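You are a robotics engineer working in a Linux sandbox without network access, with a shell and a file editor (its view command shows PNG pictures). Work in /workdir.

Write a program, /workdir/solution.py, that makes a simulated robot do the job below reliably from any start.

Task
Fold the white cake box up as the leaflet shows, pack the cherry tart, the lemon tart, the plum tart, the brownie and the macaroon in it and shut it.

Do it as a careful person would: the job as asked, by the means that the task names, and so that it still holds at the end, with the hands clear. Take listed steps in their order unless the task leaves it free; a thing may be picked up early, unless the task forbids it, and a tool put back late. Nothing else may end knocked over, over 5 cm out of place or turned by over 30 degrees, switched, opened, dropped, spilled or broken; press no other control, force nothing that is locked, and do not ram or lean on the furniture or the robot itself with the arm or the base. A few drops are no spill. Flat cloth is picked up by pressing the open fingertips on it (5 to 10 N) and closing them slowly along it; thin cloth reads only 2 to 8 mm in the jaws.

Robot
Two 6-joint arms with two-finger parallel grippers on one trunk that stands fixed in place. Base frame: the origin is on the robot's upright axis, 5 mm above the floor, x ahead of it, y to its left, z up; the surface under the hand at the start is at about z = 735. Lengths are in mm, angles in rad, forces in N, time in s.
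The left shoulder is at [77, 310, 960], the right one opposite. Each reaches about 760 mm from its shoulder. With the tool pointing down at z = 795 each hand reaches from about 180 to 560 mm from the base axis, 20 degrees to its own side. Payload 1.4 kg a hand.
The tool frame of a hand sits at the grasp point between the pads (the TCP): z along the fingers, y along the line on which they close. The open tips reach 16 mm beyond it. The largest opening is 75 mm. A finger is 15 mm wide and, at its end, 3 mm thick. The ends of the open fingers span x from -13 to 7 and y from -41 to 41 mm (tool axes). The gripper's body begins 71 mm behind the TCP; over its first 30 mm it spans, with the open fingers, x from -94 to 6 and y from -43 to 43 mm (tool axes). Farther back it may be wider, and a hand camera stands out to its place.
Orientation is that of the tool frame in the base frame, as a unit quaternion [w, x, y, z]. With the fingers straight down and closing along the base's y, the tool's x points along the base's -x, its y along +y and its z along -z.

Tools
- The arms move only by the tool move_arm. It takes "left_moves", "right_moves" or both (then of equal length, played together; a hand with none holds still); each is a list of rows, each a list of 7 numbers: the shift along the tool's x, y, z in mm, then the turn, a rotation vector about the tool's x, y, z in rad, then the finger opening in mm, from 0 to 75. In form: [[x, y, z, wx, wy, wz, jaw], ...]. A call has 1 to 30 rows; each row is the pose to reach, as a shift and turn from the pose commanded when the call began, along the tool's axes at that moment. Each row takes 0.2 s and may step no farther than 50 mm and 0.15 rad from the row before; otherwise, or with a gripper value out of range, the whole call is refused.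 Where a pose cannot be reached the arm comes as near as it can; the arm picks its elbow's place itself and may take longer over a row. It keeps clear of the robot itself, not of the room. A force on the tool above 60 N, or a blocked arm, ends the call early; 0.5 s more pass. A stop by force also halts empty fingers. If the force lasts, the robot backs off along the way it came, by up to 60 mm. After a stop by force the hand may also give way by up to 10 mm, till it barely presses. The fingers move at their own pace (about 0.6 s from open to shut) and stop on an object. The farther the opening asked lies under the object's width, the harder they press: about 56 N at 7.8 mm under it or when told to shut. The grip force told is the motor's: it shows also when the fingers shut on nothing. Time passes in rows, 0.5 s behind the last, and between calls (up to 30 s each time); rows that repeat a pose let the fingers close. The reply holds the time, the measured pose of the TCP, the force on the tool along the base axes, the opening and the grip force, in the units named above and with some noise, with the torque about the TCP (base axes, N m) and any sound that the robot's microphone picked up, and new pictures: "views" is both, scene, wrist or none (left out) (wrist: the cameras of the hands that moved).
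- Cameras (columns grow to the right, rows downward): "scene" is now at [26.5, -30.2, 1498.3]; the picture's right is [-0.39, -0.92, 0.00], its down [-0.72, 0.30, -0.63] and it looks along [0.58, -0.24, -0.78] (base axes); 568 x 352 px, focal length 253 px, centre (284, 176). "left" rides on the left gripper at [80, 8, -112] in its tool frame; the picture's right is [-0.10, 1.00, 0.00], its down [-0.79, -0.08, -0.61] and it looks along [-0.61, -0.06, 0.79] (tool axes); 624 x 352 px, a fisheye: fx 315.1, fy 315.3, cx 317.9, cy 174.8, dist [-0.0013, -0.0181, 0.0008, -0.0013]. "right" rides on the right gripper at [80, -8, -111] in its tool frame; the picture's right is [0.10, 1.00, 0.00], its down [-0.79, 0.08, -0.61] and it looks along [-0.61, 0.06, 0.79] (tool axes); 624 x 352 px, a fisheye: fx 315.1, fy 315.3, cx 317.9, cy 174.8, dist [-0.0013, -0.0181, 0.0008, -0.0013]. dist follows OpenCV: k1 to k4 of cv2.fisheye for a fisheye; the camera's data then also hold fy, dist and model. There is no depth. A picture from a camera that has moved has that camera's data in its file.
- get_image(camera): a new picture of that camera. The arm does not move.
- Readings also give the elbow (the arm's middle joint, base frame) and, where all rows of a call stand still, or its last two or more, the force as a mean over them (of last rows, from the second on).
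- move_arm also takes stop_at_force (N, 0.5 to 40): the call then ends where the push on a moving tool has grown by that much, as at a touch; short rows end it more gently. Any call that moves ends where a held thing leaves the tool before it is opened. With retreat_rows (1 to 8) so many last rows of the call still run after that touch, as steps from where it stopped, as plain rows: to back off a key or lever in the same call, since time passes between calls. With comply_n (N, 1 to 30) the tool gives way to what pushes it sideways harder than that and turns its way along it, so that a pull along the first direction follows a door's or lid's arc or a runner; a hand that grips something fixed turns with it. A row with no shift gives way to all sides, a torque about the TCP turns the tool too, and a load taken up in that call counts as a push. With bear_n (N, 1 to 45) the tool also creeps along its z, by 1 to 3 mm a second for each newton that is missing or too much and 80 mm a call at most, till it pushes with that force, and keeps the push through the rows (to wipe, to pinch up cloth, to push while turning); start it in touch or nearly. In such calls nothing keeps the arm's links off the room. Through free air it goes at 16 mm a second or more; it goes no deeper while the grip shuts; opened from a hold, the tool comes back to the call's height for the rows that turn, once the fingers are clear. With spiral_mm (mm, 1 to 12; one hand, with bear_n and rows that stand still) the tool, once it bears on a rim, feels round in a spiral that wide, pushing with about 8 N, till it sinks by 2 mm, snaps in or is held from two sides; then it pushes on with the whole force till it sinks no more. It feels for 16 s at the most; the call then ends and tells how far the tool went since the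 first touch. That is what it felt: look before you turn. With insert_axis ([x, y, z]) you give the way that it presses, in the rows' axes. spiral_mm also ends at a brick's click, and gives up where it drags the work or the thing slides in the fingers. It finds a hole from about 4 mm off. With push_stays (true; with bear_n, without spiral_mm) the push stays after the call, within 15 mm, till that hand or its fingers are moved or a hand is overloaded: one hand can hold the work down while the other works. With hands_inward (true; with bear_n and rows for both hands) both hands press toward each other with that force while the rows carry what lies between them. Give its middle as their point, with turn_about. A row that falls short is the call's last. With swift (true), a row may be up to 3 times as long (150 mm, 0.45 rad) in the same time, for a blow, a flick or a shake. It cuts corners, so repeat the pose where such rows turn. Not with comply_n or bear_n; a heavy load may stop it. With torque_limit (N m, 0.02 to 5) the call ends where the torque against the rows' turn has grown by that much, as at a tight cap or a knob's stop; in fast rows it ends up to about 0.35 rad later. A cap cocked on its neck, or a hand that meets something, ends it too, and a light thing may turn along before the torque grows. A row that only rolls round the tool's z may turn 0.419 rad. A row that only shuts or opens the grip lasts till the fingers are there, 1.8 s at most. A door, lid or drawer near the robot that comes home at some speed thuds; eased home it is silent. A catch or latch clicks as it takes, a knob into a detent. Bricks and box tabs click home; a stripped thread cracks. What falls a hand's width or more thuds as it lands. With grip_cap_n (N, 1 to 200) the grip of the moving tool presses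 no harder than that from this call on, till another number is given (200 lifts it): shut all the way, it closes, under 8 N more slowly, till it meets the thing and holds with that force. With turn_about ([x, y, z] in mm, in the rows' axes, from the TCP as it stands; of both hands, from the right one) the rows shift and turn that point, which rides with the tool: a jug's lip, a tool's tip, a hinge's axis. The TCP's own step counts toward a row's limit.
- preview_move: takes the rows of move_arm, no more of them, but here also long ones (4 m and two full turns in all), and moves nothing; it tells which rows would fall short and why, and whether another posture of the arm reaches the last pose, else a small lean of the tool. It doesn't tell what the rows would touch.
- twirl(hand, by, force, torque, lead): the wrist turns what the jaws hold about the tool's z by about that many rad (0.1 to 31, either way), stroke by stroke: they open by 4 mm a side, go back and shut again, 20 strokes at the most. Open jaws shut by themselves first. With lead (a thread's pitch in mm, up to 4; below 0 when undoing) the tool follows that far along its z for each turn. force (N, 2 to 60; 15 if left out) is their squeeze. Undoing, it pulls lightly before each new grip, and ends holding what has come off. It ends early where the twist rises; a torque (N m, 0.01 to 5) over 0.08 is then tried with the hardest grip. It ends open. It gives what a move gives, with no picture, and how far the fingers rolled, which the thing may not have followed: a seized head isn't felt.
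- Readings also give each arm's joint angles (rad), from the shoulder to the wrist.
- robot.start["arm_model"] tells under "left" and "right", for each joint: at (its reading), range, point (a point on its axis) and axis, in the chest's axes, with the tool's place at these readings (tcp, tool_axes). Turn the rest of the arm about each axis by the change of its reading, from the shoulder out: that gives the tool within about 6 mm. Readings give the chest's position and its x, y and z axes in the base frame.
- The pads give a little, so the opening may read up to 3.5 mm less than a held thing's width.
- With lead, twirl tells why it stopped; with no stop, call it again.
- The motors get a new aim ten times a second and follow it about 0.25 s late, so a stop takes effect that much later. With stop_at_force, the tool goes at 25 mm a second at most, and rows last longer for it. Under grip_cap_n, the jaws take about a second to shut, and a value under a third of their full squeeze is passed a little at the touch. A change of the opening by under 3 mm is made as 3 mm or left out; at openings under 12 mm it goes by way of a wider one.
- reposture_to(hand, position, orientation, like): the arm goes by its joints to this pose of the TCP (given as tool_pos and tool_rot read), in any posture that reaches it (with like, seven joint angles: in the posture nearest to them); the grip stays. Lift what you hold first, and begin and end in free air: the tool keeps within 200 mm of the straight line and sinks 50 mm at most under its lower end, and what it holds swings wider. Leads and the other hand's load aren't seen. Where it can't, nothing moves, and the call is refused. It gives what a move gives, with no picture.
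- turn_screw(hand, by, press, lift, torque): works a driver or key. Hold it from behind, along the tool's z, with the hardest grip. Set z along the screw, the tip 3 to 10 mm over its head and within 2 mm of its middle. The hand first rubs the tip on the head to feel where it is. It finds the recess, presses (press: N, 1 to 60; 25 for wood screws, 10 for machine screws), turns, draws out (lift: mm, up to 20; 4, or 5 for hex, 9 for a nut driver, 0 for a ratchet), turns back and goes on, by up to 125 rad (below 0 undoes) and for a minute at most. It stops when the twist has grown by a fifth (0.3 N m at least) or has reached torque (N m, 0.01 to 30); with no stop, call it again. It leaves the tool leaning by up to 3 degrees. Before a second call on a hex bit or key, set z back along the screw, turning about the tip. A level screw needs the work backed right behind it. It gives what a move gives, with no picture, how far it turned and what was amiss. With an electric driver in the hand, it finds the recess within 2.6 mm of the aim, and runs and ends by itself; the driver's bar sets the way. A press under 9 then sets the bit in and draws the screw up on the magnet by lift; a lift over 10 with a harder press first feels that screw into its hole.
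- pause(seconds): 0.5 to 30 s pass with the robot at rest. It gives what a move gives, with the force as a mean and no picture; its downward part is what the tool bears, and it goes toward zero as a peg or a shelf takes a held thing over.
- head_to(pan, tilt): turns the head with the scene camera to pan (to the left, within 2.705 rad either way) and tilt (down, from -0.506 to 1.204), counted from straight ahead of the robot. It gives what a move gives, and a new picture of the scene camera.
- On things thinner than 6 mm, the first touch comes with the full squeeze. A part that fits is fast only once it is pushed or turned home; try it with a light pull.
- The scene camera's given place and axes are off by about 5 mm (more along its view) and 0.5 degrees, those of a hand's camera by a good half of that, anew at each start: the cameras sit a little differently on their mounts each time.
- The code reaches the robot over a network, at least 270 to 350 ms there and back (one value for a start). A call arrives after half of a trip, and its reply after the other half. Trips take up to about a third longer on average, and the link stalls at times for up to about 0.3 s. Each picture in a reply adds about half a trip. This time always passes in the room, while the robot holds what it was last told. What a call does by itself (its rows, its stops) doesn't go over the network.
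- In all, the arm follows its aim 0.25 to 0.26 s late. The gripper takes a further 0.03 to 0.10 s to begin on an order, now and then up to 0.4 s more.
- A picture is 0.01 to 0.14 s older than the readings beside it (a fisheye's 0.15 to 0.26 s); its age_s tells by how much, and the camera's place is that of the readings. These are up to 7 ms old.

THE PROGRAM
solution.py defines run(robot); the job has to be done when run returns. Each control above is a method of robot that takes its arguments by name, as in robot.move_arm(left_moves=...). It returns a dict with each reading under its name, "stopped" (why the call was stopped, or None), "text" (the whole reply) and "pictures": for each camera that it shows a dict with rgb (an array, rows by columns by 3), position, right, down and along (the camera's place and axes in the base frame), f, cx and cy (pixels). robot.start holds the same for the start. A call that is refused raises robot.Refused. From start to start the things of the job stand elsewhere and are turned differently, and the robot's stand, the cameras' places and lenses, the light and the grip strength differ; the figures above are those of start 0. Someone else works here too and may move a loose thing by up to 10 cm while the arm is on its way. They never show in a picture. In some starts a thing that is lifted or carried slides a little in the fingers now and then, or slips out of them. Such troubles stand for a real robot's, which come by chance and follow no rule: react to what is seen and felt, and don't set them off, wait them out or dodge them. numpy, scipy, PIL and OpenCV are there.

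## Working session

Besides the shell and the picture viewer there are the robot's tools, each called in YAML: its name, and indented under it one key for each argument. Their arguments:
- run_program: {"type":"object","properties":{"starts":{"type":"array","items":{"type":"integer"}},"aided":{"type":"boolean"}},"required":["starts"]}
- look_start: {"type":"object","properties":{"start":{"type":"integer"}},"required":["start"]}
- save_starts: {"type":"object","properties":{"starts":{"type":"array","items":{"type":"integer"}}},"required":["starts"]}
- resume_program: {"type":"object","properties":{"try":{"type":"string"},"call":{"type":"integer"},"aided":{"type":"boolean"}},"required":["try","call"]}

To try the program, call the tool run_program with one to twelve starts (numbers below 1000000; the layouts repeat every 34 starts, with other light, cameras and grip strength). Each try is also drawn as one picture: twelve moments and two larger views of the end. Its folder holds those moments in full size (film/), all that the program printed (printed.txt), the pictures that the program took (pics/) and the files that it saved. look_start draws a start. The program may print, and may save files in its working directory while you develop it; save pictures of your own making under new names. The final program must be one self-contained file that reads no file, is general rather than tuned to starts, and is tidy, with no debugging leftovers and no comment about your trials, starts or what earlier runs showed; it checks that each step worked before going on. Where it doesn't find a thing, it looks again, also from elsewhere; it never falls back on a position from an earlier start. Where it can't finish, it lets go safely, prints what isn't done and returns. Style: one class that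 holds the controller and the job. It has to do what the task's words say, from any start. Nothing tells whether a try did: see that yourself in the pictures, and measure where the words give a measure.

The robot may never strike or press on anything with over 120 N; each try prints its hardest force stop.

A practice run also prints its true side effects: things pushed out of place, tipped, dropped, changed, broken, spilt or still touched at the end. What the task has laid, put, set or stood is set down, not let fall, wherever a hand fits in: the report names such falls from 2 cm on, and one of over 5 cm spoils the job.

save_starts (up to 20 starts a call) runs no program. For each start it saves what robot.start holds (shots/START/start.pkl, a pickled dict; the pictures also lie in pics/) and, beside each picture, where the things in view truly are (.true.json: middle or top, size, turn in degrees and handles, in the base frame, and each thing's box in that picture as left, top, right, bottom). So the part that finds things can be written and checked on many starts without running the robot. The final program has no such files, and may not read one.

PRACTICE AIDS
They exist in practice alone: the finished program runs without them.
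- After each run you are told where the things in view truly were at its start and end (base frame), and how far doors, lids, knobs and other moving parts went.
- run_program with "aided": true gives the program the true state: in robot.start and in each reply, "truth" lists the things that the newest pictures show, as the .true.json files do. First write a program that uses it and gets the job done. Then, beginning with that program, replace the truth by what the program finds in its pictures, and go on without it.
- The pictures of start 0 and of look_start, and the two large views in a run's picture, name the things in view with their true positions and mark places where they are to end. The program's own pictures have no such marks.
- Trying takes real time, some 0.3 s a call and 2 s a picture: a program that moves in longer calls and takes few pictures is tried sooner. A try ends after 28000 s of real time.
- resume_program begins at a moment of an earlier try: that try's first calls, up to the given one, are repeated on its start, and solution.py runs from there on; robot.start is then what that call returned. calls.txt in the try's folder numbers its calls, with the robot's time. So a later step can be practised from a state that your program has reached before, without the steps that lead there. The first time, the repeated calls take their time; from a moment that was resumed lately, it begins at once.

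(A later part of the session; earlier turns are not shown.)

```bash
cd /workdir/dev; sed -n 300,570p p4_fold.py
```

```text
    def ear_ways(self, name, stance):
        """The back of the inner finger hooks the ear round, the jaws pinch it to its side wall and let it go."""
        side = PANELS[name][0]
        frame, sense = self.crease(side), -np.prod(np.sign(PANELS[name][1]))
        flare = LENGTH[side] * np.cos(np.radians(np.clip(self.angle(side), 75, 90)))

        def at(inner, outer, beyond, height=12):
            return self.astride(frame, stance._replace(along=sense * (83.2 + beyond)), inner, 0, inner + outer, height)

        pinch = 6.5 if name.startswith('bear') else 22.5
        end = 36 + .6 * stance.pitch if stance.flip == sense else 52 - .3 * stance.pitch
        path = finer([(-17 - flare, 29 + flare, end), (2 - flare, 10 + flare, end), (16, 10 + flare, end - 6),
                      (28, 10 + flare, end - 21), (33, 9 + flare, 5), (28, 4, -18), (pinch, 1.5, -28)], 3)
        away = finer([path[-1], (30, 2, -24), (52, 2, -20)], 3)
        return (at(*path[0], 62), [at(*point) for point in path],
                [at(*point) for point in away] + [at(52, 16, -20), at(52, 16, -20, 62), at(37, 38, 5, 75)])

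    def ear_stances(self, name):
        """A stance at the ear for one hand, and a hold on the card for the other."""
        points, ways, holds = self.obstacles(box=False), {}, {}
        aside = -45 * np.sign(PANELS[name][1][0])
        places = {'left': (-60, -115) if name.startswith('bear') else (-162,),
                  'right': (190,) if name.startswith('bear') else (60, 115)}
        for hand, heading in zip(HANDS, (-90, 90)):
            options = [Hold(hand, u, v, heading + turn, pitch)
                       for pitch, u, v, turn in product((38, 25), (0, aside), places[hand], (0, -30, 30)) if v > -160 or not turn]
            holds[OTHER[hand]] = options
        alone, chosen = {}, {}

        def hold_room(stance, hold):
            held = self.holding(hold, 0, PRESS)
            if hold not in alone:
                alone[hold] = self.room(hold.hand, [held, self.holding(hold, 65)], points)
            return min(alone[hold], self.room(stance.hand, ways[stance], points, held) - 8) if alone[hold] > 0 else alone[hold]

        def room(stance):
            above, sweep, away = self.ear_ways(name, stance)
            ways[stance] = [away[-3], away[-1], *sweep[::6], above]
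            least = self.room(stance.hand, ways[stance], points)
            if least > 0:
                least, chosen[stance] = self.roomiest(holds[stance.hand], partial(hold_room, stance))
            return least

        least, stance = self.roomiest(self.stances(('right', 'left'), [0], (20, 30, 10)), room)
        return least, (chosen.get(stance), stance)

    def fold_ear(self, name, choice):
        hold, stance = choice
        hand, enough = stance.hand, 85 if name.startswith('bear') else 66
        for each in HANDS:
            self.calibrate(each)
        self.park(hand)
        self.hold_down(hold)
        for _ in range(3):
            if self.angle(name) < enough:
                self.hover(hand, lambda: self.ear_ways(name, stance)[0])
                above, sweep, away = self.ear_ways(name, stance)
                self.move(**{hand: [above] + sweep}, speed=60, hold=5, grip=10)
                reply = self.move(**{hand: away}, speed=80, hold=2, grip=200, views='both')
                self.loosen(**{name: (enough + 8, 8)})
                self.see(reply, PANELS[name][0], name)
        if self.angle(name) < enough:
            raise Trouble('an ear springs back too far')
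        self.park(hand)
        self.lift_off(hold.hand)

    # ------------------------------------------------------------------ the front wall

    def roll_ways(self, stance):
        """With the outer fingertip braced at the front wall's foot, the inner one levels the inner wall and rolls it over."""
        frame = self.crease('front')

        def at(lean, jaw, foot=(4, 0), force=(0, 0)):
            return self.fingertip(frame, stance, foot, -lean, jaw, force, jaw / 2 + 2.5)

        path = finer([(62, 60), (51, 57), (42, 60), (35, 54), (30, 47), (26, 39), (22, 31), (17, 23)], 3)
        level = [at(*path[0], (32, 8)), at(*path[0], (8, 1)), at(*path[0], force=(-5, -8)),
                 *(at(*point, force=(-12, -12)) for point in path[:7]), at(*path[6], force=(-8, -20))]
        return at(56, 60, (62, 40)), level, [at(*point, force=(-5, -30)) for point in path[6:]]

    def upright(self, stance):
        """The room and the stance for the same hand when it stands upright over the front wall."""
        return self.roomiest([stance._replace(pitch=stance.pitch + more) for more in (0, 8, 16, 24)], lambda option: min(
            self.ease(stance.hand, self.fingertip(self.crease('front'), option, (-4, z), 0, 40)) for z in (4, 70)))

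    def roll_stances(self):
        """Stances of the hand that holds the front wall up and of the one that rolls the inner wall over.

        Where the holder's fingers widen towards a side wall, it has to lean well away from that.
        """
        frame, points = self.crease('front'), self.obstacles(box=False)

        def room(pair):
            holder, roller = pair
            at = partial(self.astride, frame, holder, 34)
            held = at(TILT + 4, 52, press=PRESS)
            least = self.room(holder.hand, [held, at(0, 75, press=PRESS), at(0, 75, 90)], points)
            if least < 0:
                return least
            above, level, roll = self.roll_ways(roller)
            return min(least, self.room(roller.hand, [above, *level[:2], *roll[::5]], points, held), self.upright(roller)[0])

        return self.roomiest([(holder, roller) for roller in self.stances(['left'], (45, -45), (0, 12, 24))
                              for holder in self.stances(['right'], [-50 * np.sign(roller.along)], (12, 22, 8))
                              if holder.pitch > 8 or holder.flip * holder.along < 0], room)

    def level_inner_wall(self, holder, roller):
        """Brings the rolling hand on to the wall that the other holds up. The box gives way a little, as both hands feel."""
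        above = self.roll_ways(roller)[0]
        self.see(self.travel(roller.hand, above.pose, above.jaw, hold=2, views='both'), 'top')
        above, level, _ = self.roll_ways(roller)
        pivot = apply(self.tool(holder.hand), TIP)
        self.move(**{roller.hand: [above] + level}, speed=60, hold=1)
        shift = apply(self.tool(holder.hand), TIP) - pivot
        tips = apply(self.tool(roller.hand), TIP + np.outer([-.5, .5], [0, level[-1].jaw, 0])) - shift
        turn = min(0., apply(inverse(self.crease('front')), tips)[:, 1].max()) / (roller.along - holder.along)
        self.x[PLACE] = *(pivot + shift + rotation(turn * UP) @ (self.x[:3] - pivot))[:2], self.x[5] + turn

    def roll_down(self, holder, roller):
        """One hand holds the front wall up while the other rolls the inner wall down over the ears, and stays there."""
        hand = roller.hand
        self.park(hand)
        _, held = self.bend('front', holder, FOLDS['front'][0])
        self.loosen(front=(81, 3), fearR=(93, 6), fearL=(93, 6))
        self.level_inner_wall(holder, roller); rep(self,'left','front',*WATCH)
        _, level, roll = self.roll_ways(roller)
        held = partial(self.astride, self.crease('front'), *held.args[1:])
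        back = partial(self.astride, self.crease('front'), holder, 48, TILT)
        self.move(**{holder.hand: [held(TILT, 66, press=PRESS), held(TILT, 66, press=3), held(TILT, 70, 2), back(75, 2),
                                   back(75, press=PRESS), back(60, press=PRESS)]}, speed=50, hold=2, grip=10); rep(self,'left','front',*WATCH)
        for _ in range(3):
            self.move(**{hand: roll}, speed=45, hold=3, grip=40); rep(self,'left','front',*WATCH)
            if self.reading[hand + '_gripper_width'] < roll[-1].jaw + 6:
                break
            undo = [way._replace(push=way.push / 5) for way in roll[-1:] * 3 + roll[::-2]]
            self.move(**{hand: undo + level[-2:]}, speed=45, hold=3); rep(self,'left','front',*WATCH)
        else:
            self.move(**{hand: level[::-1]}, speed=60)
            raise Trouble('the inner wall does not roll over')
        self.hold_middle(holder, roller)

    def hold_middle(self, holder, roller):
        """The holding hand lets the front wall go and holds the floor down in its middle, out of the other hand's way."""
        back, middle = (partial(self.astride, self.crease('front'), holder, inset, TILT, 75) for inset in (48, 95))
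        ways = [*[back(press=PRESS)] * 3, back(press=6), back(4), back(20), middle(20), middle(-1)._replace(speed=40), middle(press=14)]
        rolled = self.goal[roller.hand]
        self.move(**{roller.hand: [rolled._replace(push=rolled.push / 3)], holder.hand: ways}, speed=80); rep(self,'left','front',*WATCH)
        self.loosen(**LOCKED)

    def squeeze_home(self, stance):
        """The jaws squeeze and rock the double wall till its tabs are over their slots, then ease off and let them sink in.

        The fingertips stay well above the floor, or the inner one would get caught in a slot.
        """
        def at(height, tilt, jaw, press=0., out=-3.4):
            return self.fingertip(frame, stance, (out, height), tilt, jaw, (0, -press))

        hand, frame = stance.hand, self.crease('front')
        for height in range(16, 46, 5):
            self.move(**{hand: [at(height, -2, 32, out=-12)]}, speed=70, hold=1); rep(self,'left','front',*WATCH)
            if apply(inverse(frame) @ self.tool(hand), TIP)[2] > 13:
                break
        for _ in range(4):
            self.move(**{hand: [at(15, -2, 0)]}, speed=70, hold=6, grip=200); rep(self,'left','front',*WATCH)
            for _ in range(3):
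                if self.reading[hand + '_gripper_width'] > 9.5:
                    rocking = ((-7, 5), (-7, 5), (0, 15), (10, 20), (10, 20), (10, 20), (0, 5))
                    ways = [at(15, tilt, 0, press) for tilt, press in rocking]
                    self.move(**{hand: [way for way in ways if self.solve(hand, way.pose, leeway=.1) is not None]}, speed=45, hold=1); rep(self,'left','front',*WATCH)
            for jaw, press in ((0, 3), (13, 0)):
                if self.clicks < 2:
                    self.move(**{hand: [at(14, 1, 0, press), at(14, 1, jaw, press)]}, hold=4, grip=1); rep(self,'left','front',*WATCH)
            if self.clicks > 1:
                break
        ways = [*[at(14, 0, 13)] * 2, *[at(14, 0, 75)] * 5, at(70, 0, 75)]
        self.see(self.move(**{hand: ways}, speed=80, hold=2, grip=9, views='both'), 'front', 'inner'); rep(self,'left','front',*WATCH)

    def press_home(self):
        """Both open fingertips press on the top of the double wall, over its tabs, if a hand has room for that."""
        def room(option):
            return self.room(option.hand, [self.holding(option, 42, 15), self.holding(option, 75)], points)

        points = self.obstacles(box=False)
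        least, hold = self.roomiest([Hold(hand, 0, -80, heading, pitch)
                                     for pitch, hand, heading in product((0, 12, 24), HANDS, (90, -90))], room)
        if least > 0:
            self.park(OTHER[hold.hand])
            self.hover(hold.hand, lambda: self.holding(hold, 75))
            ways = [self.holding(hold, 75)]
            for v in (-79, -83, -75):
                at = partial(self.holding, hold._replace(v=v))
                ways += [at(52), at(42)._replace(speed=30), *[at(42, 17)] * 4, at(42), at(55)]
            self.move(**{hold.hand: ways + ways[:1]}, speed=80); rep(self,hold.hand,'front',*WATCH)

    def double_wall(self, pair):
        """Rolls the inner wall down, if it is not, and locks its tabs in the floor."""
        def over(height):
            return self.fingertip(self.crease('front'), stance, (-12, height), 0, 50)

        holder, roller = pair
        stance = self.upright(roller)[1]
        if self.clicks < 2:
            if self.angle('front') + self.angle('top') + self.angle('inner') > 245:
                self.park(holder.hand)
                self.hover(roller.hand, lambda: over(70))
                self.move(**{roller.hand: [over(70), over(16)]}, speed=80)
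            else:
                self.roll_down(holder, roller)
            self.squeeze_home(stance)
            self.park(roller.hand)
            self.lift_off(holder.hand)
        if self.clicks or self.angle('front') > 80:
            self.press_home()
        if self.clicks < 2:
            raise Trouble('the tabs did not click home')
        self.loosen(**LOCKED)
        self.rims = self.rim_points(locked=True)

    # ------------------------------------------------------------------ the back wall

    def raise_ways(self, wing, stance):
        """A hand takes the lid by a wing, swings it up about the back crease, lets it back to where it rests and leaves."""
        def at(angle, lift=0., jaw=0., height=11.):
            frame = self.swung('back', max(0., angle - self.angle('back'))) @ self.crease(wing)
            return self.fingertip(frame, stance, (0, height), 0, jaw, (0, lift))

        swing = finer([(0, 0), (12, 7), (28, 7), (56, 4), (85, 4), (85, 4), (60, 2), (35, 0)], 3)
        return [at(0, 0, 40, 62), at(0, 0, 40), *[at(0)] * 8], [at(*point) for point in swing], [*[at(35, 0, 36)] * 4, at(35, 0, 36, 70)]

    def raise_stances(self):
        """A hold on the floor for the left hand, and a wing with a stance at it for the right one."""
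        points, chosen = self.obstacles(box=False), {}

        def room(option):
            take, swing, leave = self.raise_ways(*option)
            least = self.room('right', [take[0], *swing[::6], leave[-1]], points)
            if least > 0:
                aside = -30 * np.sign(PANELS[option[0]][1][0])
                holds = [Hold('left', aside, v, heading, pitch) for v in (40, 25) for pitch in (30, 38) for heading in (-90, -75, -60, -120)]
                own, chosen[option] = self.roomiest(holds, lambda hold: self.hold_room(hold, points, swing[12]))
                least = min(least, own)
            return least

        options = [(wing, Stance('right', -side, along * side, -backward))
                   for backward, along in product((33, 24), (9, 30)) for wing, side in (('wingR', 1), ('wingL', -1))]
        least, option = self.roomiest(options, room)
        return least, (chosen.get(option), option)

    def raise_back(self, choice):
        hold, option = choice
        self.park('right')
        self.hold_down(hold)
        self.hover('right', lambda: self.raise_ways(*option)[0][0])
        take, swing, leave = self.raise_ways(*option)
        self.move(right=take + swing, speed=60, grip=30)
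        reply = self.move(right=leave, speed=80, hold=2, grip=200, views='both')
        self.loosen(back=(35, 8))
        self.see(reply, 'back')
        if self.angle('back') + self.angle('lid') < 27:
            raise Trouble('the back wall did not come up')
        self.park('right')
        self.lift_off('left')
```

```bash
cd /workdir/dev; python gq.py 168 2>&1 | tail -20; cat p8_job.py; cat ed.py
```

```text
168_105 c39.8/3.0 l38.8/5.3 p41.1/2.7 b33.2/3.7 m39.4/1.7
168_121 c39.5/3.1 l39.3/2.9 p41.6/2.5 b30.7/5.6 m39.8/2.0
168_122 c37.7/3.6 l37.4/4.4 p38.9/2.0 b36.6/2.4 m41.1/1.9
168_130 c34.7/4.2 l34.7/3.8 p35.9/3.0 b36.7/2.2 m40.6/2.5
168_131 c43.6/3.2 l43.2/3.8 p43.6/3.3 b34.0/4.5 m40.3/1.8
168_132 c35.6/2.2 l35.1/1.6 p35.9/1.3 b32.7/2.8 m39.7/2.0
168_133 c37.8/2.8 l39.5/2.3 p37.5/2.0 b33.0/3.8 m39.8/1.6
168_136 c39.1/4.0 l38.9/4.7 p39.8/3.3 b33.3/1.7 m40.0/3.1
168_137 c39.8/3.1 l39.8/2.9 p39.2/4.7 b37.2/1.4 m39.8/2.1
168_138 c42.5/1.6 l34.4/6.5 p42.5/1.5 b36.6/2.0 m40.9/2.2

    # ------------------------------------------------------------------ the job

    def steps(self):
        def flap(what, name):
            return Step(what, [name], partial(self.flap_stance, name), partial(self.fold_flap, name))

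        def ear(what, name):
            return Step(f'fold the {what} ear in', [PANELS[name][0], name], partial(self.ear_stances, name), partial(self.fold_ear, name))

        def side(what, pick):
            return Step(what, ['sideR', 'sideL'], partial(self.side_stance, pick), lambda choice: self.fold_flap(*choice))

        return [side('fold one side up', max), side('fold the other side up', min),
                ear('right back', 'bearR'), ear('left back', 'bearL'), ear('right front', 'fearR'), ear('left front', 'fearL'),
                flap('crease the top of the front wall', 'top'), flap('fold the front wall up', 'front'),
                Step('roll the inner wall over and lock its tabs', ['front', 'inner'], self.roll_stances, self.double_wall),
                flap('fold the right wing in', 'wingR'), flap('fold the left wing in', 'wingL'), flap('fold the flap in', 'flap'),
                Step('fold the back wall up', ['back'], self.raise_stances, self.raise_back),
                Step('bring the box to where it can be shut', [], self.shut_stances, lambda _: None),
                *(Step(f'pack the {kind}', [], partial(self.pack_stances, kind), partial(self.pack, kind)) for kind in PASTRIES),
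                Step('shut the lid', ['back', 'lid', 'flap'], self.shut_stances, self.shut)]

    def let_go(self):
        """Takes both hands off the work and parks them. Returns those that could not be parked."""
        hands = sorted(HANDS, key=lambda each: np.linalg.norm(self.goal[each].push[:3]))
        for hand in hands * 3:
            if hand in hands:
                with suppress(Trouble, self.robot.Refused):
                    self.lift_off(hand)
                    hands.remove(hand)
        return hands

    def look_again(self, creases):
        """Finds how the box is after a failure: from the head while no arm hides it, then from one hand after the other."""
        with suppress(Trouble):
            self.see(self.call('get_image', camera='scene'), *creases)
        for hand in sorted(self.calibrated or ['right'], reverse=self.failures % 2):
            with suppress(Trouble):
                return self.see(self.travel(hand, self.vantage(hand, self.x[:3], 290), 75., hold=2, views='both'), *creases)
            self.park(hand)
        raise Trouble('the box is not seen as it should be')

    def attempt(self, steps):
        """Does the first of the steps, with further tries if it fails. Tells whether it is done."""
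        for self.failures in range(TRIES):
            try:
                if self.failures:
                    self.look_again(steps[0].creases)
                steps[0].do(self.make_room(steps))
                return True
            except (Trouble, self.robot.Refused) as trouble:
                self.failed(steps[0].what, trouble)
        return False

    def failed(self, what, trouble):
        print(f'A try to {what} failed: {trouble}.')
        self.let_go()

    def work(self):
        try:
            self.survey()
        except (Trouble, self.robot.Refused) as trouble:
            print(f'Nothing is done: {trouble}.')
        else:
            try:
                self.draw_board()
            except (Trouble, self.robot.Refused) as trouble:
                self.failed('draw the board nearer', trouble)
            steps = self.steps()
            while steps and self.attempt(steps):
                steps.pop(0)
            print(f'Not done: {", ".join(step.what for step in steps)}.' if steps else 'The box is folded, packed and shut.')
        for hand in self.let_go():
            print(f'The {hand} hand could not be parked.')
def sub(p,a,b):
    t=open(p).read(); assert t.count(a)==1,(p,a,t.count(a)); open(p,'w').write(t.replace(a,b))
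```

```bash
cd /workdir/dev; cat p5_plan.py
```

```text
    # ------------------------------------------------------------------ moving the box to where the arms reach

    @staticmethod
    def laid(places, points):
        """Points of the box frame, seen from above, for each place (x, y, yaw) of the box."""
        spots = (places[:, 0] + 1j * places[:, 1])[:, None] + np.exp(1j * places[:, 2:]) * (points[:, 0] + 1j * points[:, 1])
        return np.dstack([spots.real, spots.imag])

    def footing(self, places):
        """For places of the box: how far it keeps from other things, and how far its floor and all of it are on the table."""
        points = apply(inverse(self.box()), self.box_points())[:, :2]
        hull = points[ConvexHull(points).vertices]
        outline = cells(self.laid(places, finer([*hull, hull[0]], 6)))
        floor = cells(self.laid(places, np.array(PANELS['floor'][3])))
        return sample(self.free, outline).min(1), sample(self.table, floor).min(1), sample(self.table, outline).min(1)

    def juts_out(self):
        """Whether the box has slid too far over the table's edge."""
        return self.footing(self.x[None, PLACE])[1][0] < -45

    def slide_path(self, target):
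        """Places along the shortest clear way for the box to the target; None if there is none."""
        middle = apply(inverse(self.box()), self.box_points()).mean(0, keepdims=True)
        ends = np.array([self.x[PLACE], target])
        ends[:, :2] = self.laid(ends, middle)[:, 0]
        turn, paths = wrapped(target[2] - self.x[5]), []
        for by in [turn] + [turn - 2 * np.pi * np.sign(turn)] * int(abs(turn) > 2):
            ends[1, 2] = ends[0, 2] + by
            for dx, dy, share in product(range(-120, 121, 30), range(-120, 121, 30), (.5, .1, .9)):
                via = np.array([*ends[:, :2].mean(0) + [dx, dy], ends[0, 2] + by * share])
                paths.append(finer([ends[0], via, ends[1]], 6 + int(4 * abs(turn))))
        paths = np.array(sorted(paths, key=lambda path: np.linalg.norm(np.diff(path, axis=0) * [1, 1, 150], axis=1).sum()))
        places = paths.reshape(-1, 3)
        places[:, :2] = self.laid(places, -middle)[:, 0]
        free, floor, _ = (part.reshape(len(paths), -1) for part in self.footing(places))
        clear = (free.min(1) > min(free[0, 0] - 1, 12)) & (floor.min(1) > min(floor[0, 0] - 1, -60))
        return places.reshape(paths.shape)[clear.argmax()] if clear.any() else None

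    def pinching(self, grip, place, height=18, jaw=0):
        """The jaws round a wall of the box, if that lay at the place."""
        name, stance, tilt = grip
        x = self.x.copy()
        x[PLACE] = place
        return self.fingertip(self.box(x) @ inverse(self.box()) @ self.crease(name), stance,
                              polar(height, 90 - tilt) + [-3.4 if name == 'front' else 1, 0], tilt, jaw)

    def slide_grip(self, path):
        """The wall, stance and tilt by which the box gets farthest along a path, and that part of the path."""
        points, best = self.obstacles(box=False), (1, None)
        own = self.box_points()
        at_first = np.vstack([points, own[own[:, 2] > self.x[2] + 75], self.contents()])
        walls = [name for name in ('sideR', 'sideL', 'front') if self.angle(name) > 70]
        tilts = (0,) if 'front' in walls else (0, 20)
        for tilt, stance, name in product(tilts, self.stances(('right', 'left'), (0, 35, -35), (0, 15, 28)), walls):
            at = partial(self.pinching, (name, stance, tilt))
            if self.room(stance.hand, [at(path[0], z, 44) for z in (18, 70)], at_first) > 3:
                count = 0
                while count < len(path) and self.room(stance.hand, [at(path[count], z) for z in (18, 70)], points) > 3:
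                    count += 1
                best = max(best, (count, (name, stance, tilt)), key=lambda item: item[0])
                if count == len(path):
                    break
        return best[1], path[:best[0]]

    def slide(self, target):
        """Takes the box by a standing wall and slides it to a place, with new grips as they are needed."""
        for _ in range(6):
            if np.linalg.norm(target[:2] - self.x[:2]) < 8 and abs(wrapped(target[2] - self.x[5])) < .05:
                return
            path = self.slide_path(target)
            grip, path = (None, None) if path is None else self.slide_grip(path)
            if grip is None:
                break
            hand, at = grip[1].hand, partial(self.pinching, grip)
            self.call_up(hand)
            self.hover(hand, lambda: at(self.x[PLACE], 70, 44))
            if np.linalg.norm(path[0, :2] - self.x[:2]) > 10:
                continue
            here, there = self.x[PLACE], path[-1]
            self.move(**{hand: [at(here, 70, 44), at(here, 18, 44), at(here)]}, speed=80, hold=9, grip=25)
            if self.reading[hand + '_gripper_width'] > 14:
                raise Trouble('the jaws did not close on the wall')
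            self.move(**{hand: [at(place) for place in path[1:]]}, speed=70, hold=2)
            self.x[PLACE] = there
            self.see(self.move(**{hand: [at(there, 18, 44)] * 3 + [at(there, 70, 44)]}, speed=80, hold=2, grip=200, views='both'))
        raise Trouble('the box cannot be slid to where the arms reach it')

    def draw(self, spots, shift, points):
        """Presses the tip of a shut hand on one of the spots that spots() gives, draws it along and takes pictures."""
        def ways(option):
            index, hand, lean = option
            spot = spots()[index] + .1 * lean * UP
            R, force = self.downward(hand, spot, lean=lean), -12 * UP

            def at(offset, push=0 * UP):
                return Way(pose(R, spot + offset - R @ TIP), 0., np.r_[push, np.cross(R @ TIP, push)])

            return [at(60 * UP), at(5 * UP), at(-UP)._replace(speed=30), at(0, force), at(0, force + 4 * unit(shift)),
                    at(shift, force + 4 * unit(shift)), at(shift, force), at(shift + 3 * UP), at(shift + 70 * UP)]

        room, option = self.roomiest(product(range(len(spots())), ('right', 'left'), (20, 35, 45, 3)),
                                     lambda each: self.room(each[1], ways(each), points))
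        if room < 0:
            raise Trouble('a fingertip has no room to draw a thing nearer')
        hand = option[1]
        self.call_up(hand)
        self.hover(hand, lambda: ways(option)[0])
        return self.move(**{hand: ways(option)}, speed=60, hold=2, views='both')

    def draw_board(self):
        """Draws the board a little nearer if a pastry on it lies at the very end of both arms' reach."""
        far = any(min(np.linalg.norm((place[:3] - SHOULDER[hand])[:2]) for hand in HANDS) > FAR for place in self.loose.values())
        if far and sample(depth(self.board), cells(self.box_points() - NUDGE)[None]).max() < -8:
            spots = np.insert(GRID[depth(self.board) > 18][::2], 2, self.x[2] + BOARD, 1)
            spots = spots[np.argsort(np.abs(spots[:, 1] - spots[:, 1].mean()) + spots[:, 0] / 2)[:60]]
            pastries = [self.pastry_points(*item) for item in self.loose.items()]
            self.draw(lambda: spots, NUDGE, np.vstack([self.scenery['standing'], *pastries]))
            self.park(*HANDS)
            self.take_stock(self.views(self.call('get_image', camera='scene')['pictures'])[0])

    def draw_box(self, shift):
        """Draws the box along under a fingertip. If that slides on the card, it pushes the card by its edge instead."""
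        def on_card():
            return apply(self.box(), [[u, v, CARD] for v in (60, 140, -20) for u in (0, -60, 60)])

        def behind_edge():
            points = self.box_points()[:, :2]
            line = points.mean(0) - np.outer(range(0, 300, 2), unit(shift[:2]))
            return np.insert(line[cdist(line, points).min(1) > 12][:1], 2, self.x[2], 1)

        start = self.x[PLACE]
        for spots, idle in ((on_card, 0), (behind_edge, 8)):
            if (self.x[PLACE] - start) @ shift < shift @ shift / 3:
                reply = self.draw(spots, shift + idle * unit(shift), self.obstacles())
                self.x[PLACE] += shift
                self.loosen(20, 8)
                self.see(reply)

    def drag(self, step):
        """Draws the box to a place near by where the step has room, if there is one."""
        shifts = np.array([shift for shift in product(range(-180, 121, 15), range(-240, 241, 15), [0]) if any(shift)])
        shifts = shifts[np.argsort(np.linalg.norm(shifts, axis=1) + np.linalg.norm(self.x[PLACE] + shifts - WORKPLACE, axis=1) / 2)]
        places = self.x[PLACE] + shifts
        free, floor, _ = self.footing(np.vstack([places + 10 * unit(shifts), self.x[PLACE]]))
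        best, shift = 0, None
        for i in np.flatnonzero((free > min(free[-1] - 1, 12))[:-1] & (floor[:-1] > 15)):
            merit = self.prospects(places[i], [step])
            if merit > best + .03:
                best, shift = merit, shifts[i] + 10 * unit(shifts[i])
            if best > 1.3:
                break
        if shift is not None:
            self.draw_box(shift)

    def prospects(self, place, steps):
        """For how many of the steps in a row there is room to spare with the box at a place; the fraction tells how much."""
        saved, rooms, count = self.x, [], 0
        self.x = saved.copy()
        self.x[PLACE] = place
        for step in steps:
            rooms.append(step.plan()[0])
            if rooms[-1] < ENOUGH + 5:
                break
            count += 1
        self.x = saved
        return count + min(AMPLE, *rooms[:count or 1]) / AMPLE / 2

    def best_place(self, steps, margin=8):
        """A free place for the box at which the most steps can be done; None if the first can be done nowhere.

        The floor keeps a margin to the table's edge, or juts out a little if it has to.
        """
        shifts = np.array(list(product(range(-75, 136, 15), range(-225, 126, 25), np.radians(range(-40, 41, 8)))))
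        places = WORKPLACE + shifts
        free, floor, whole = self.footing(places)
        cost = ((shifts / [30, 60, .22]) ** 2).sum(1) + np.clip(20 - whole, 0, 60) / 12
        places = places[[i for i in np.argsort(cost) if free[i] > 18 and floor[i] > margin]]
        best, few = (0, None), [*places[:24], *places[24:300:8], *places[300::25]]
        for count, place in enumerate([*few, *places[24:]]):
            if best[0] > len(steps) or best[0] > 1 and count >= len(few):
                break
            merit = self.prospects(place, steps)
            if merit > best[0] and self.slide_path(place) is not None:
                best = (merit, place)
        return best[1] if best[0] > 1 or margin < 0 else self.best_place(steps, -30)

    def make_room(self, steps):
        """Moves the box if the first of the steps lacks room. Returns how the hands stand for that step."""
        room, choice = steps[0].plan()
        if room < ENOUGH or self.juts_out():
            if self.slide_grip([self.x[PLACE]] * 2)[0] is None or self.failures == 2:
                self.drag(steps[0])
            elif (place := self.best_place(steps)) is not None:
                self.slide(place)
            room, choice = steps[0].plan()
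        if room < 0:
            raise Trouble('the arms do not reach')
        return choice

    def room_for(self, plan, *arguments):
        """Makes room for a part of a step."""
        return self.make_room([Step('', [], partial(plan, *arguments), None)])
```

```bash
cd /workdir/dev; cat > /tmp/e1.py <<'EOF'
import sys; sys.path.insert(0,'/workdir/dev')
from ed import sub
sub('p0_head.py','''# The thickness of their board, the height at which they are carried, and how far the jaws may shut on them.
BOARD, CARRY, TIGHTEST = 12., 62., 32.''','''# The thickness of their board, the height at which they are carried, and the share of its width to which a soft one may be squeezed.
BOARD, CARRY, TIGHTEST = 12., 62., .79''')
sub('p6_pack.py','self.set_jaws(hand, TIGHTEST, 9)','self.set_jaws(hand, TIGHTEST * PASTRIES[kind].width - .6 * self.failures, 9)')
sub('p6_pack.py','def holds(self, hand, force=.6):','def holds(self, hand, force=.4):')
sub('p4_fold.py','''        back = partial(self.astride, self.crease('front'), holder, 48, TILT)
        self.move(**{holder.hand: [held(TILT, 66, press=PRESS), held(TILT, 66, press=3), held(TILT, 70, 2), back(75, 2),
                                   back(75, press=PRESS), back(60, press=PRESS)]}, speed=50, hold=2, grip=10); rep(self,'left','front',*WATCH)
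''','''        back, jaw = partial(self.astride, self.crease('front'), holder, 48), self.goal[holder.hand].jaw + 4
        ways = [held(TILT, jaw, press=PRESS), held(TILT, jaw, press=3), held(TILT - 2, jaw, 2), back(20, 69, 2),
                back(20, 69, press=PRESS), back(TILT, 60, press=PRESS)]
        self.move(**{holder.hand: ways}, speed=50, hold=2, grip=10); rep(self,'left','front',*WATCH)
''')
sub('p4_fold.py','''*(at(*point, force=(-12, -12)) for point in path[:7])''','''*(at(*point, force=(-9, -13)) for point in path[:7])''')
sub('p5_plan.py','''    def best_place(self, steps, margin=8):
        """A free place for the box at which the most steps can be done; None if the first can be done nowhere.

        The floor keeps a margin to the table's edge, or juts out a little if it has to.
''','''    def best_place(self, steps, needed, margin=8):
        """A free place for the box at which the most steps can be done; None if the first can be done nowhere.

        Unless a place is needed, only a few are tried. The floor keeps a margin to the table's edge, or juts out if it has to.
''')
sub('p5_plan.py','''            if best[0] > len(steps) or best[0] > 1 and count >= len(few):''','''            if best[0] > len(steps) or count >= len(few) and (best[0] > 1 or not needed):''')
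sub('p5_plan.py','self.best_place(steps, -30)','self.best_place(steps, needed, -30)')
sub('p5_plan.py','self.best_place(steps))','self.best_place(steps, room < 0 or self.juts_out()))')
EOF
python /tmp/e1.py; cat p1_arm.py
```

```text
class CakeBoxPacker:
    def __init__(self, robot):
        self.robot = robot
        self.reading = dict(robot.start)
        self.chest = np.array([0, 0, robot.start['chest position'][2]])
        self.mount = {hand: np.zeros(3) for hand in HANDS}
        self.x = np.zeros(35 + len(NAMES))
        offsets = [.015, .025, .025, .035, .035, .05]
        self.P = np.diag(np.r_[[300, 300, 12, .001, .001, 2], offsets, SLACK_SD, offsets, SLACK_SD,
                               [5, 5, 7, .009, .009, .009], [.01] * (len(NAMES) - 1)] ** 2)
        self.x[[*PLACE, 2]] = *WORKPLACE, 740.
        self.aim, self.goal = {}, {}
        for hand in HANDS:
            self.aim[hand], self.goal[hand] = self.joints(hand), Way(self.tool(hand), 75.)
        self.rims = self.rim_points()
        self.skin = self.skin_points()
        self.hulls = [ConvexHull(part).equations for part in [FINGER] + BODY]
        self.scenery = {}
        self.table = self.free = np.full(GRID.shape[:2], 100, np.float32)
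        self.calibrated, self.adrift = set(), set()
        self.board = np.zeros(GRID.shape[:2], bool)
        self.white, self.loose, self.packed = {}, {}, {}
        self.clicks = self.failures = 0
        self.slippery = self.stubborn = False

    # ------------------------------------------------------------------ kinematics

    def forward(self, hand, q):
        """The tool's pose at these joint angles, the Jacobian, and a point on each joint's axis."""
        R, t = np.eye(3), self.chest
        points, axes = np.empty((6, 3)), np.empty((6, 3))
        for i in range(6):
            points[i], axes[i] = R @ AXIS_POINTS[i] + t, R @ AXES[i]
            R = R @ rotation(AXES[i] * q[i])
            t = points[i] - R @ AXIS_POINTS[i]
        mirror = MIRROR[hand]
        tool = mirror @ pose(R, t) @ TOOL @ mirror
        points, axes = apply(mirror, points), apply(mirror, axes) * mirror[1, 1]
        return tool, np.vstack([np.cross(axes, tool[:3, 3] - points).T, axes.T]), points

    def solve(self, hand, target, leeway=0.):
        """The joint readings that truly put the tool at the target; None if there are none."""
        M = MIRROR[hand] @ nudged(target, -self.x[SLACK[hand]]) @ MIRROR[hand] @ inverse(TOOL)
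        wrist = apply(M, AXIS_POINTS[5]) - self.chest - AXIS_POINTS[0]
        swing = np.arctan2(wrist[1], wrist[0])
        R = rotation(-swing * UP) @ M[:3, :3]
        pitch, bend, roll = np.arctan2(R[0, 1], R[2, 1]), np.arccos(np.clip(R[1, 1], -1, 1)), np.arctan2(R[1, 0], -R[1, 2])
        pitch = (pitch + np.pi / 2) % (2 * np.pi) - np.pi / 2
        out, up = np.hypot(*wrist[:2]) - 20 - 74 * np.sin(pitch), wrist[2] - 74 * np.cos(pitch)
        upper, fore, kink = 264., np.hypot(60, 245), np.arctan2(60, 245)
        cosine = (out ** 2 + up ** 2 - upper ** 2 - fore ** 2) / (2 * upper * fore)
        if abs(cosine) > 1:
            return None
        elbow = np.arccos(cosine)
        shoulder = np.arctan2(out, up) - np.arctan2(fore * np.sin(elbow), upper + fore * cosine)
        q = np.array([swing, shoulder, elbow + kink, pitch - shoulder - elbow - kink, bend, roll]) - self.x[OFFSETS[hand]]
        return q if np.all((q > SPAN[0] - leeway) & (q < SPAN[1] + leeway)) else None

    def joints(self, hand):
        return np.delete(self.reading[hand + '_joint angles'], 2)

    def read_tool(self, hand):
        return pose(self.forward(hand, self.joints(hand))[0][:3, :3], self.reading[hand + '_tool_pos'])

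    def tool(self, hand, x=None):
        """Where the tool truly is, as far as the filter knows."""
        x = self.x if x is None else x
        q = self.joints(hand)
        bent = gap(self.forward(hand, q)[0], self.forward(hand, q + x[OFFSETS[hand]])[0])
        return nudged(nudged(self.read_tool(hand), bent), x[SLACK[hand]])

    # ------------------------------------------------------------------ motion

    def call(self, name, **arguments):
        before = {hand: self.read_tool(hand) for hand in HANDS}
        reply = getattr(self.robot, name)(**arguments)
        self.reading.update(reply)
        self.clicks += sum(line.count('click') for line in reply['text'].splitlines() if line.startswith('heard'))
        for hand in HANDS:
            moved = gap(before[hand], self.read_tool(hand))
            keep = np.exp(-np.linalg.norm(moved[:3]) / 200 - np.linalg.norm(moved[3:]))
            part = SLACK[hand]
            self.x[part] *= keep
            self.P[part] *= keep
            self.P[:, part] *= keep
            self.P[part, part] += np.diag((1 - keep ** 2) * SLACK_SD ** 2)
        return reply

    def rows(self, hand, ways, speed):
        """Waypoints cut into steps of one row each."""
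        rows, here = [], self.goal[hand]
        for way in ways:
            way = way._replace(jaw=here.jaw if way.jaw is None else way.jaw)
            twist, stride = gap(here.pose, way.pose), .2 * (way.speed or speed)
            count = int(np.ceil(max(np.linalg.norm(twist[:3]) / min(stride, 40), np.abs(way.push - here.push)[:3].max() / 8,
                                    np.linalg.norm(twist[3:]) / min(.12, stride / 120), 1)))
            rows += [Way(nudged(here.pose, twist * share), way.jaw, here.push + (way.push - here.push) * share)
                     for share in np.arange(1, count + 1) / count]
            here = way
        return rows

    def give(self, hand, q, push):
        """How far the soft joints give under a push."""
        return push @ self.forward(hand, q)[1] / STIFFNESS if push.any() else np.zeros(6)

    def sprung(self, hand, q, push):
        """The command under which the joints rest at q and exert the push, or as much of it as they may."""
        give = self.give(hand, q, push)
        return q + give * MOST_GIVE / max(MOST_GIVE, *np.abs(give))

    def aims(self, hand, rows):
        """The joint angles to command for the rows, each joint led by its friction."""
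        aims, at, lead = [], self.joints(hand), 0.
        for row in rows:
            q = self.solve(hand, row.pose, leeway=.1)
            if q is None:
                raise Trouble(f'the {hand} arm cannot reach a pose')
            want = np.clip((q - at) / .003, -1, 1)
            lead = np.where(np.abs(want) > .1, want, .6 * lead)
            at = np.clip(at, q + (lead - 1) * JOINT_LAG, q + (lead + 1) * JOINT_LAG)
            aims.append(self.sprung(hand, q, row.push) + lead * JOINT_LAG)
        return np.clip(aims, SPAN[0] + .004, SPAN[1] - .004)

    def note_halt(self, hands):
        """After a stop the robot commands the hands to where they are."""
        for hand in hands:
            self.aim[hand], self.goal[hand] = self.joints(hand), Way(self.tool(hand), self.goal[hand].jaw)
            self.adrift.add(hand)

    def move(self, speed=200., hold=0, views=None, grip=None, slips=4, **ways):
        """Takes one or both hands through their waypoints, and holds the last for some rows.

        The robot stops when the card slides out of a grip; the move is then taken up again, so many times at most.
        """
        rows = {hand: self.rows(hand, way, speed) for hand, way in ways.items()}
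        count = max(map(len, rows.values())) + hold
        rows = {hand: own + own[-1:] * (count - len(own)) for hand, own in rows.items()}
        aims = {hand: np.vstack([self.aim[hand], self.aims(hand, own)]) for hand, own in rows.items()}
        poses = {hand: [self.forward(hand, q)[0] for q in own] for hand, own in aims.items()}
        places = [0.]
        for k in range(count):
            size = np.max([np.linalg.norm(gap(own[k], own[k + 1]).reshape(2, 3), axis=1) / [48, .144] for own in poses.values()])
            places += list(np.linspace(k, k + 1, int(size) + 2)[1:])
        for first in range(1, len(places), 30):
            part = places[first:first + 30]
            arguments = {'views': views} if views and part[-1] == count else {}
            if grip:
                arguments['grip_cap_n'] = grip
            sent = {hand: np.transpose([np.interp(part, range(count + 1), own) for own in aims[hand].T]) for hand in rows}
            for hand in rows:
                back = inverse(self.forward(hand, self.aim[hand])[0])
                moves = [back @ self.forward(hand, q)[0] for q in sent[hand]]
                arguments[hand + '_moves'] = [[*map(float, M[:3, 3]), *map(float, rotvec(M[:3, :3])),
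                                               float(rows[hand][int(np.ceil(place)) - 1].jaw)] for M, place in zip(moves, part)]
            reply = self.call('move_arm', **arguments)
            for hand in rows:
                self.aim[hand], self.goal[hand] = sent[hand][-1], rows[hand][int(np.ceil(part[-1])) - 1]
            if reply['stopped'] or 'out of reach' in reply['text']:
                rest = {hand: [way] for hand, way in self.goal.items() if way.push.any()}
                self.note_halt(HANDS if reply['stopped'] else rows)
                slip = re.search(r'row (\d+).*left the tool', reply['stopped'] or '')
                if not (slip and slips):
                    raise Trouble(f"a move ended early ({reply['stopped'] or 'out of reach'})")
                done = min(int(part[int(slip[1]) - 1]), count - 1)
                return self.move(speed, 0, views, grip, slips - 1, **rest | {hand: own[done:] for hand, own in rows.items()})
        return reply

    # ------------------------------------------------------------------ keeping clear

    @staticmethod
    def skin_points():
        """Points all over the flat blank, for each panel."""
        skin = {}
        for name, (_, _, _, outline) in PANELS.items():
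            low, high = np.min(outline, 0) + .5, np.max(outline, 0) - .5
            grid = np.stack(np.meshgrid(*(np.linspace(a, b, int((b - a) / 11) + 2) for a, b in zip(low, high))), -1)
            grid = grid.reshape(-1, 2)[inside(outline, grid.reshape(-1, 2))]
            skin[name] = np.c_[grid, np.full(len(grid), CARD / 2)]
        return skin

    def box_points(self, x=None):
        box = self.box(x)
        return np.vstack([apply(box @ M, self.skin[name]) for name, M in self.panel_poses(x).items()])

    def arm_points(self, hand, way=None):
        """Points all over a hand and points along its arm's links: as they are now, or at a waypoint."""
        q = self.joints(hand) if way is None else self.solve(hand, way.pose, leeway=.1)
        tool, _, joints = self.forward(hand, q + self.x[OFFSETS[hand]])
        finger = FILLED[0] + [0, (way or self.goal[hand]).jaw / 2, 0]
        return (apply(tool, np.vstack([finger, finger * [1, -1, 1], *FILLED[1:]])),
                np.linspace(joints[1:4], joints[2:5], 6).reshape(-1, 3))

    def off_trunk(self, hand, way):
        """How far from the trunk the hand is commanded at a waypoint."""
        q = self.solve(hand, way.pose, leeway=.1)
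        if q is None:
            return -1000.
        x, y, z = (apply(self.forward(hand, self.sprung(hand, q, way.push))[0], np.vstack(self.hand_parts(way.jaw))) - self.chest).T
        return np.max([x - 178, np.minimum(z + 50, x - 110), np.abs(y) - 470], 0).min()

    def clearance(self, hand, way, points, other=None):
        """How far a hand and its arm stay from the points, the trunk and the other arm (at a waypoint, if given)."""
        to_trunk = self.off_trunk(hand, way)
        if to_trunk < -100:
            return to_trunk
        other_parts, other_links = self.arm_points(OTHER[hand], other)
        local = apply(inverse(way.pose), np.vstack([points, other_parts]))
        local = local[np.abs(local - [0, 0, -87]).max(1) < 170]
        finger = np.c_[local[:, 0], np.abs(local[:, 1]) - way.jaw / 2, local[:, 2]]
        room = [(own @ hull[:, :3].T + hull[:, 3]).max(1).min(initial=60)
                for own, hull in zip([finger] + [local] * len(BODY), self.hulls)]
        parts, links = self.arm_points(hand, way)
        high = points[points[:, 2] > links[:, 2].min() - 110]
        room += [cdist(links, high).min(initial=110) - 50, cdist(links, other_links).min() - 100,
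                 cdist(links, other_parts).min() - 55, cdist(parts, other_links).min() - 55]
        return min(to_trunk, *room)

    def ease(self, hand, way):
        """How far a waypoint lies inside the arm's reach, roughly in mm."""
        q = self.solve(hand, way.pose)
        if q is None:
            return -1000.
        both = np.array([q, self.sprung(hand, q, way.push)])
        to_stretch = 516 * (1 - np.cos((both[:, 2].min() - .24) / 2))
        to_stops = np.minimum(both - SPAN[0], SPAN[1] - both) - [.03, .03, .03, .03, .08, .03]
        return min(1.5 * (to_stretch - 2), 300 * to_stops.min(), 23 + 130 * (MOST_GIVE - np.abs(self.give(hand, q, way.push)).max()))

    def room(self, hand, ways, points, other=None):
        """The least ease and clearance along waypoints, and table under the fingertips where they press down.

        The other hand is taken to be parked, or at the waypoint given.
        """
        least = 1000.
        for way in ways:
            least = min(least, self.ease(hand, way))
            if way.push[2] < -10:
                tips = apply(way.pose, TIP + np.outer([-.5, .5], [0, way.jaw, 0]))
                least = min(least, sample(self.table, cells(tips)[None]).min())
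            if least < 0:
                return least
        for way in ways:
            least = min(least, self.clearance(hand, way, points, other or PARKED[OTHER[hand]]))
            if least < 0:
                break
        return least

    def roomiest(self, options, room):
        """The first option with ample room (a later one after failures), else the one with the most: its room and itself."""
        best, ample = (-1000., None), 0
        for option in options:
            own = room(option)
            if own > min(best[0], AMPLE):
                best = (own, option)
            ample += own > AMPLE
            if ample > self.failures:
                break
        return best

    def obstacles(self, box=True):
        points = np.vstack([np.zeros((0, 3)), *self.scenery.values(), *([self.box_points(), self.contents()] if box else [])])
        return points[points[:, 2] > self.x[2] + 6]

    def lifted(self, hand, M, height):
        """The pose raised, and drawn in towards the shoulder as far as its reach needs."""
        inward = unit((SHOULDER[hand] - M[:3, 3]) * [1, 1, 0])
        for shift in (0, 1, -1, 2, -2, 3, 4, 6):
            raised = pose(p=height * (UP + shift * inward / 8)) @ M
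            if not height or self.ease(hand, Way(raised)) > 0:
                return raised
        return None

    def route(self, hand, target, jaw):
        """Waypoints up, across and down to the target that keep as clear of everything as can be."""
        here, points, routes = self.goal[hand], self.obstacles(), []
        tightest = min(self.clearance(hand, Way(here.pose, here.jaw), points[:0]), 0) - 5
        for level in self.x[2] + np.array([45, 90, 140, 200, 260, 320]):
            ends = [self.lifted(hand, M, max(0., level - M[2, 3])) for M in (here.pose, target)]
            a, b = (None if M is None else self.solve(hand, M, leeway=.1) for M in ends)
            if a is None or b is None:
                continue
            if min(self.clearance(hand, Way(*row[:2]), points[:0]) for row in self.rows(hand, [Way(ends[0])], 200)) < tightest:
                break
            across = [Way(nudged(self.forward(hand, q + self.x[OFFSETS[hand]])[0], self.x[SLACK[hand]]), jaw)
                      for q in np.linspace(a, b, int(np.abs(b - a).max() / .08) + 2)]
            lowest = min(apply(way.pose, np.vstack(self.hand_parts(jaw)))[:, 2].min() for way in across) - self.x[2]
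            room = min(lowest, *(self.clearance(hand, way, points) for way in across))
            routes.append((room, [Way(ends[0], here.jaw), *across[1:], Way(target, jaw, speed=120)]))
            if room > 18:
                break
        room, ways = max(routes, key=lambda route: route[0], default=(-1, None))
        if room < 0:
            raise Trouble(f'there is no clear way for the {hand} hand')
        return ways

    def travel(self, hand, target, jaw, **options):
        """Takes a hand to a pose in free air. After a stop, which shifts the arm's command, that is set anew there."""
        ways = self.route(hand, target, jaw)
        if hand in self.adrift:
            self.move(**{hand: ways})
            tool, ways = self.forward(hand, self.aim[hand])[0], ways[-1:]
            self.call('reposture_to', hand=hand, position=tool[:3, 3].tolist(), like=np.insert(self.aim[hand], 2, 0).tolist(),
                      orientation=np.roll(Rotation.from_matrix(tool[:3, :3]).as_quat(), 1).tolist())
            self.adrift.remove(hand)
        return self.move(**{hand: ways}, **options)

    def park(self, *hands):
        for hand in hands:
            if hand in self.adrift or np.abs(gap(self.goal[hand].pose, PARKED[hand].pose)).max() > .01:
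                self.travel(hand, PARKED[hand].pose, 75., grip=200)

    @staticmethod
    def downward(hand, point, roll=0., lean=0.):
        """Axes of a hand over a point: its camera turned by roll from the shoulder's side, its fingers leaning away."""
        out = unit((point - SHOULDER[hand]) * [1, 1, 0])
        across = np.cross(UP, out)
        return about(across, -lean) @ about(UP, roll) @ np.array([-out, across, -UP]).T

    def vantage(self, hand, point, distance, rolls=(0, 40, -40, 80, -80)):
        """A clear pose from which the hand's camera sees the point, just above the fingertips."""
        points = self.obstacles()
        for lean in (0, 15, -15, 30, 45, 58):
            for roll in rolls:
                R = self.downward(hand, point, roll, lean)
                M = pose(R, point - R @ ([80, 0, -112] + distance * unit([-.52, 0, 1])))
                if self.room(hand, [Way(M, 75.)], points) > 12:
                    return M
        raise Trouble(f'the {hand} camera cannot be brought to look at a place')
```

```bash
cd /workdir/dev; grep -n "TIGHTEST" p*_*.py; grep -n "back(20, 69" p4_fold.py; grep -n "needed" p5_plan.py; grep -n "(-9, -13)" p4_fold.py
```

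```text
p0_head.py:227:BOARD, CARRY, TIGHTEST = 12., 62., .79
p6_pack.py:207:            self.set_jaws(hand, TIGHTEST * PASTRIES[kind].width - .6 * self.failures, 9)
429:        ways = [held(TILT, jaw, press=PRESS), held(TILT, jaw, press=3), held(TILT - 2, jaw, 2), back(20, 69, 2),
430:                back(20, 69, press=PRESS), back(TILT, 60, press=PRESS)]
67:        """Takes the box by a standing wall and slides it to a place, with new grips as they are needed."""
169:    def best_place(self, steps, needed, margin=8):
172:        Unless a place is needed, only a few are tried. The floor keeps a margin to the table's edge, or juts out if it has to.
181:            if best[0] > len(steps) or count >= len(few) and (best[0] > 1 or not needed):
186:        return best[1] if best[0] > 1 or margin < 0 else self.best_place(steps, needed, -30)
378:                 *(at(*point, force=(-9, -13)) for point in path[:7]), at(*path[6], force=(-8, -20))]
```

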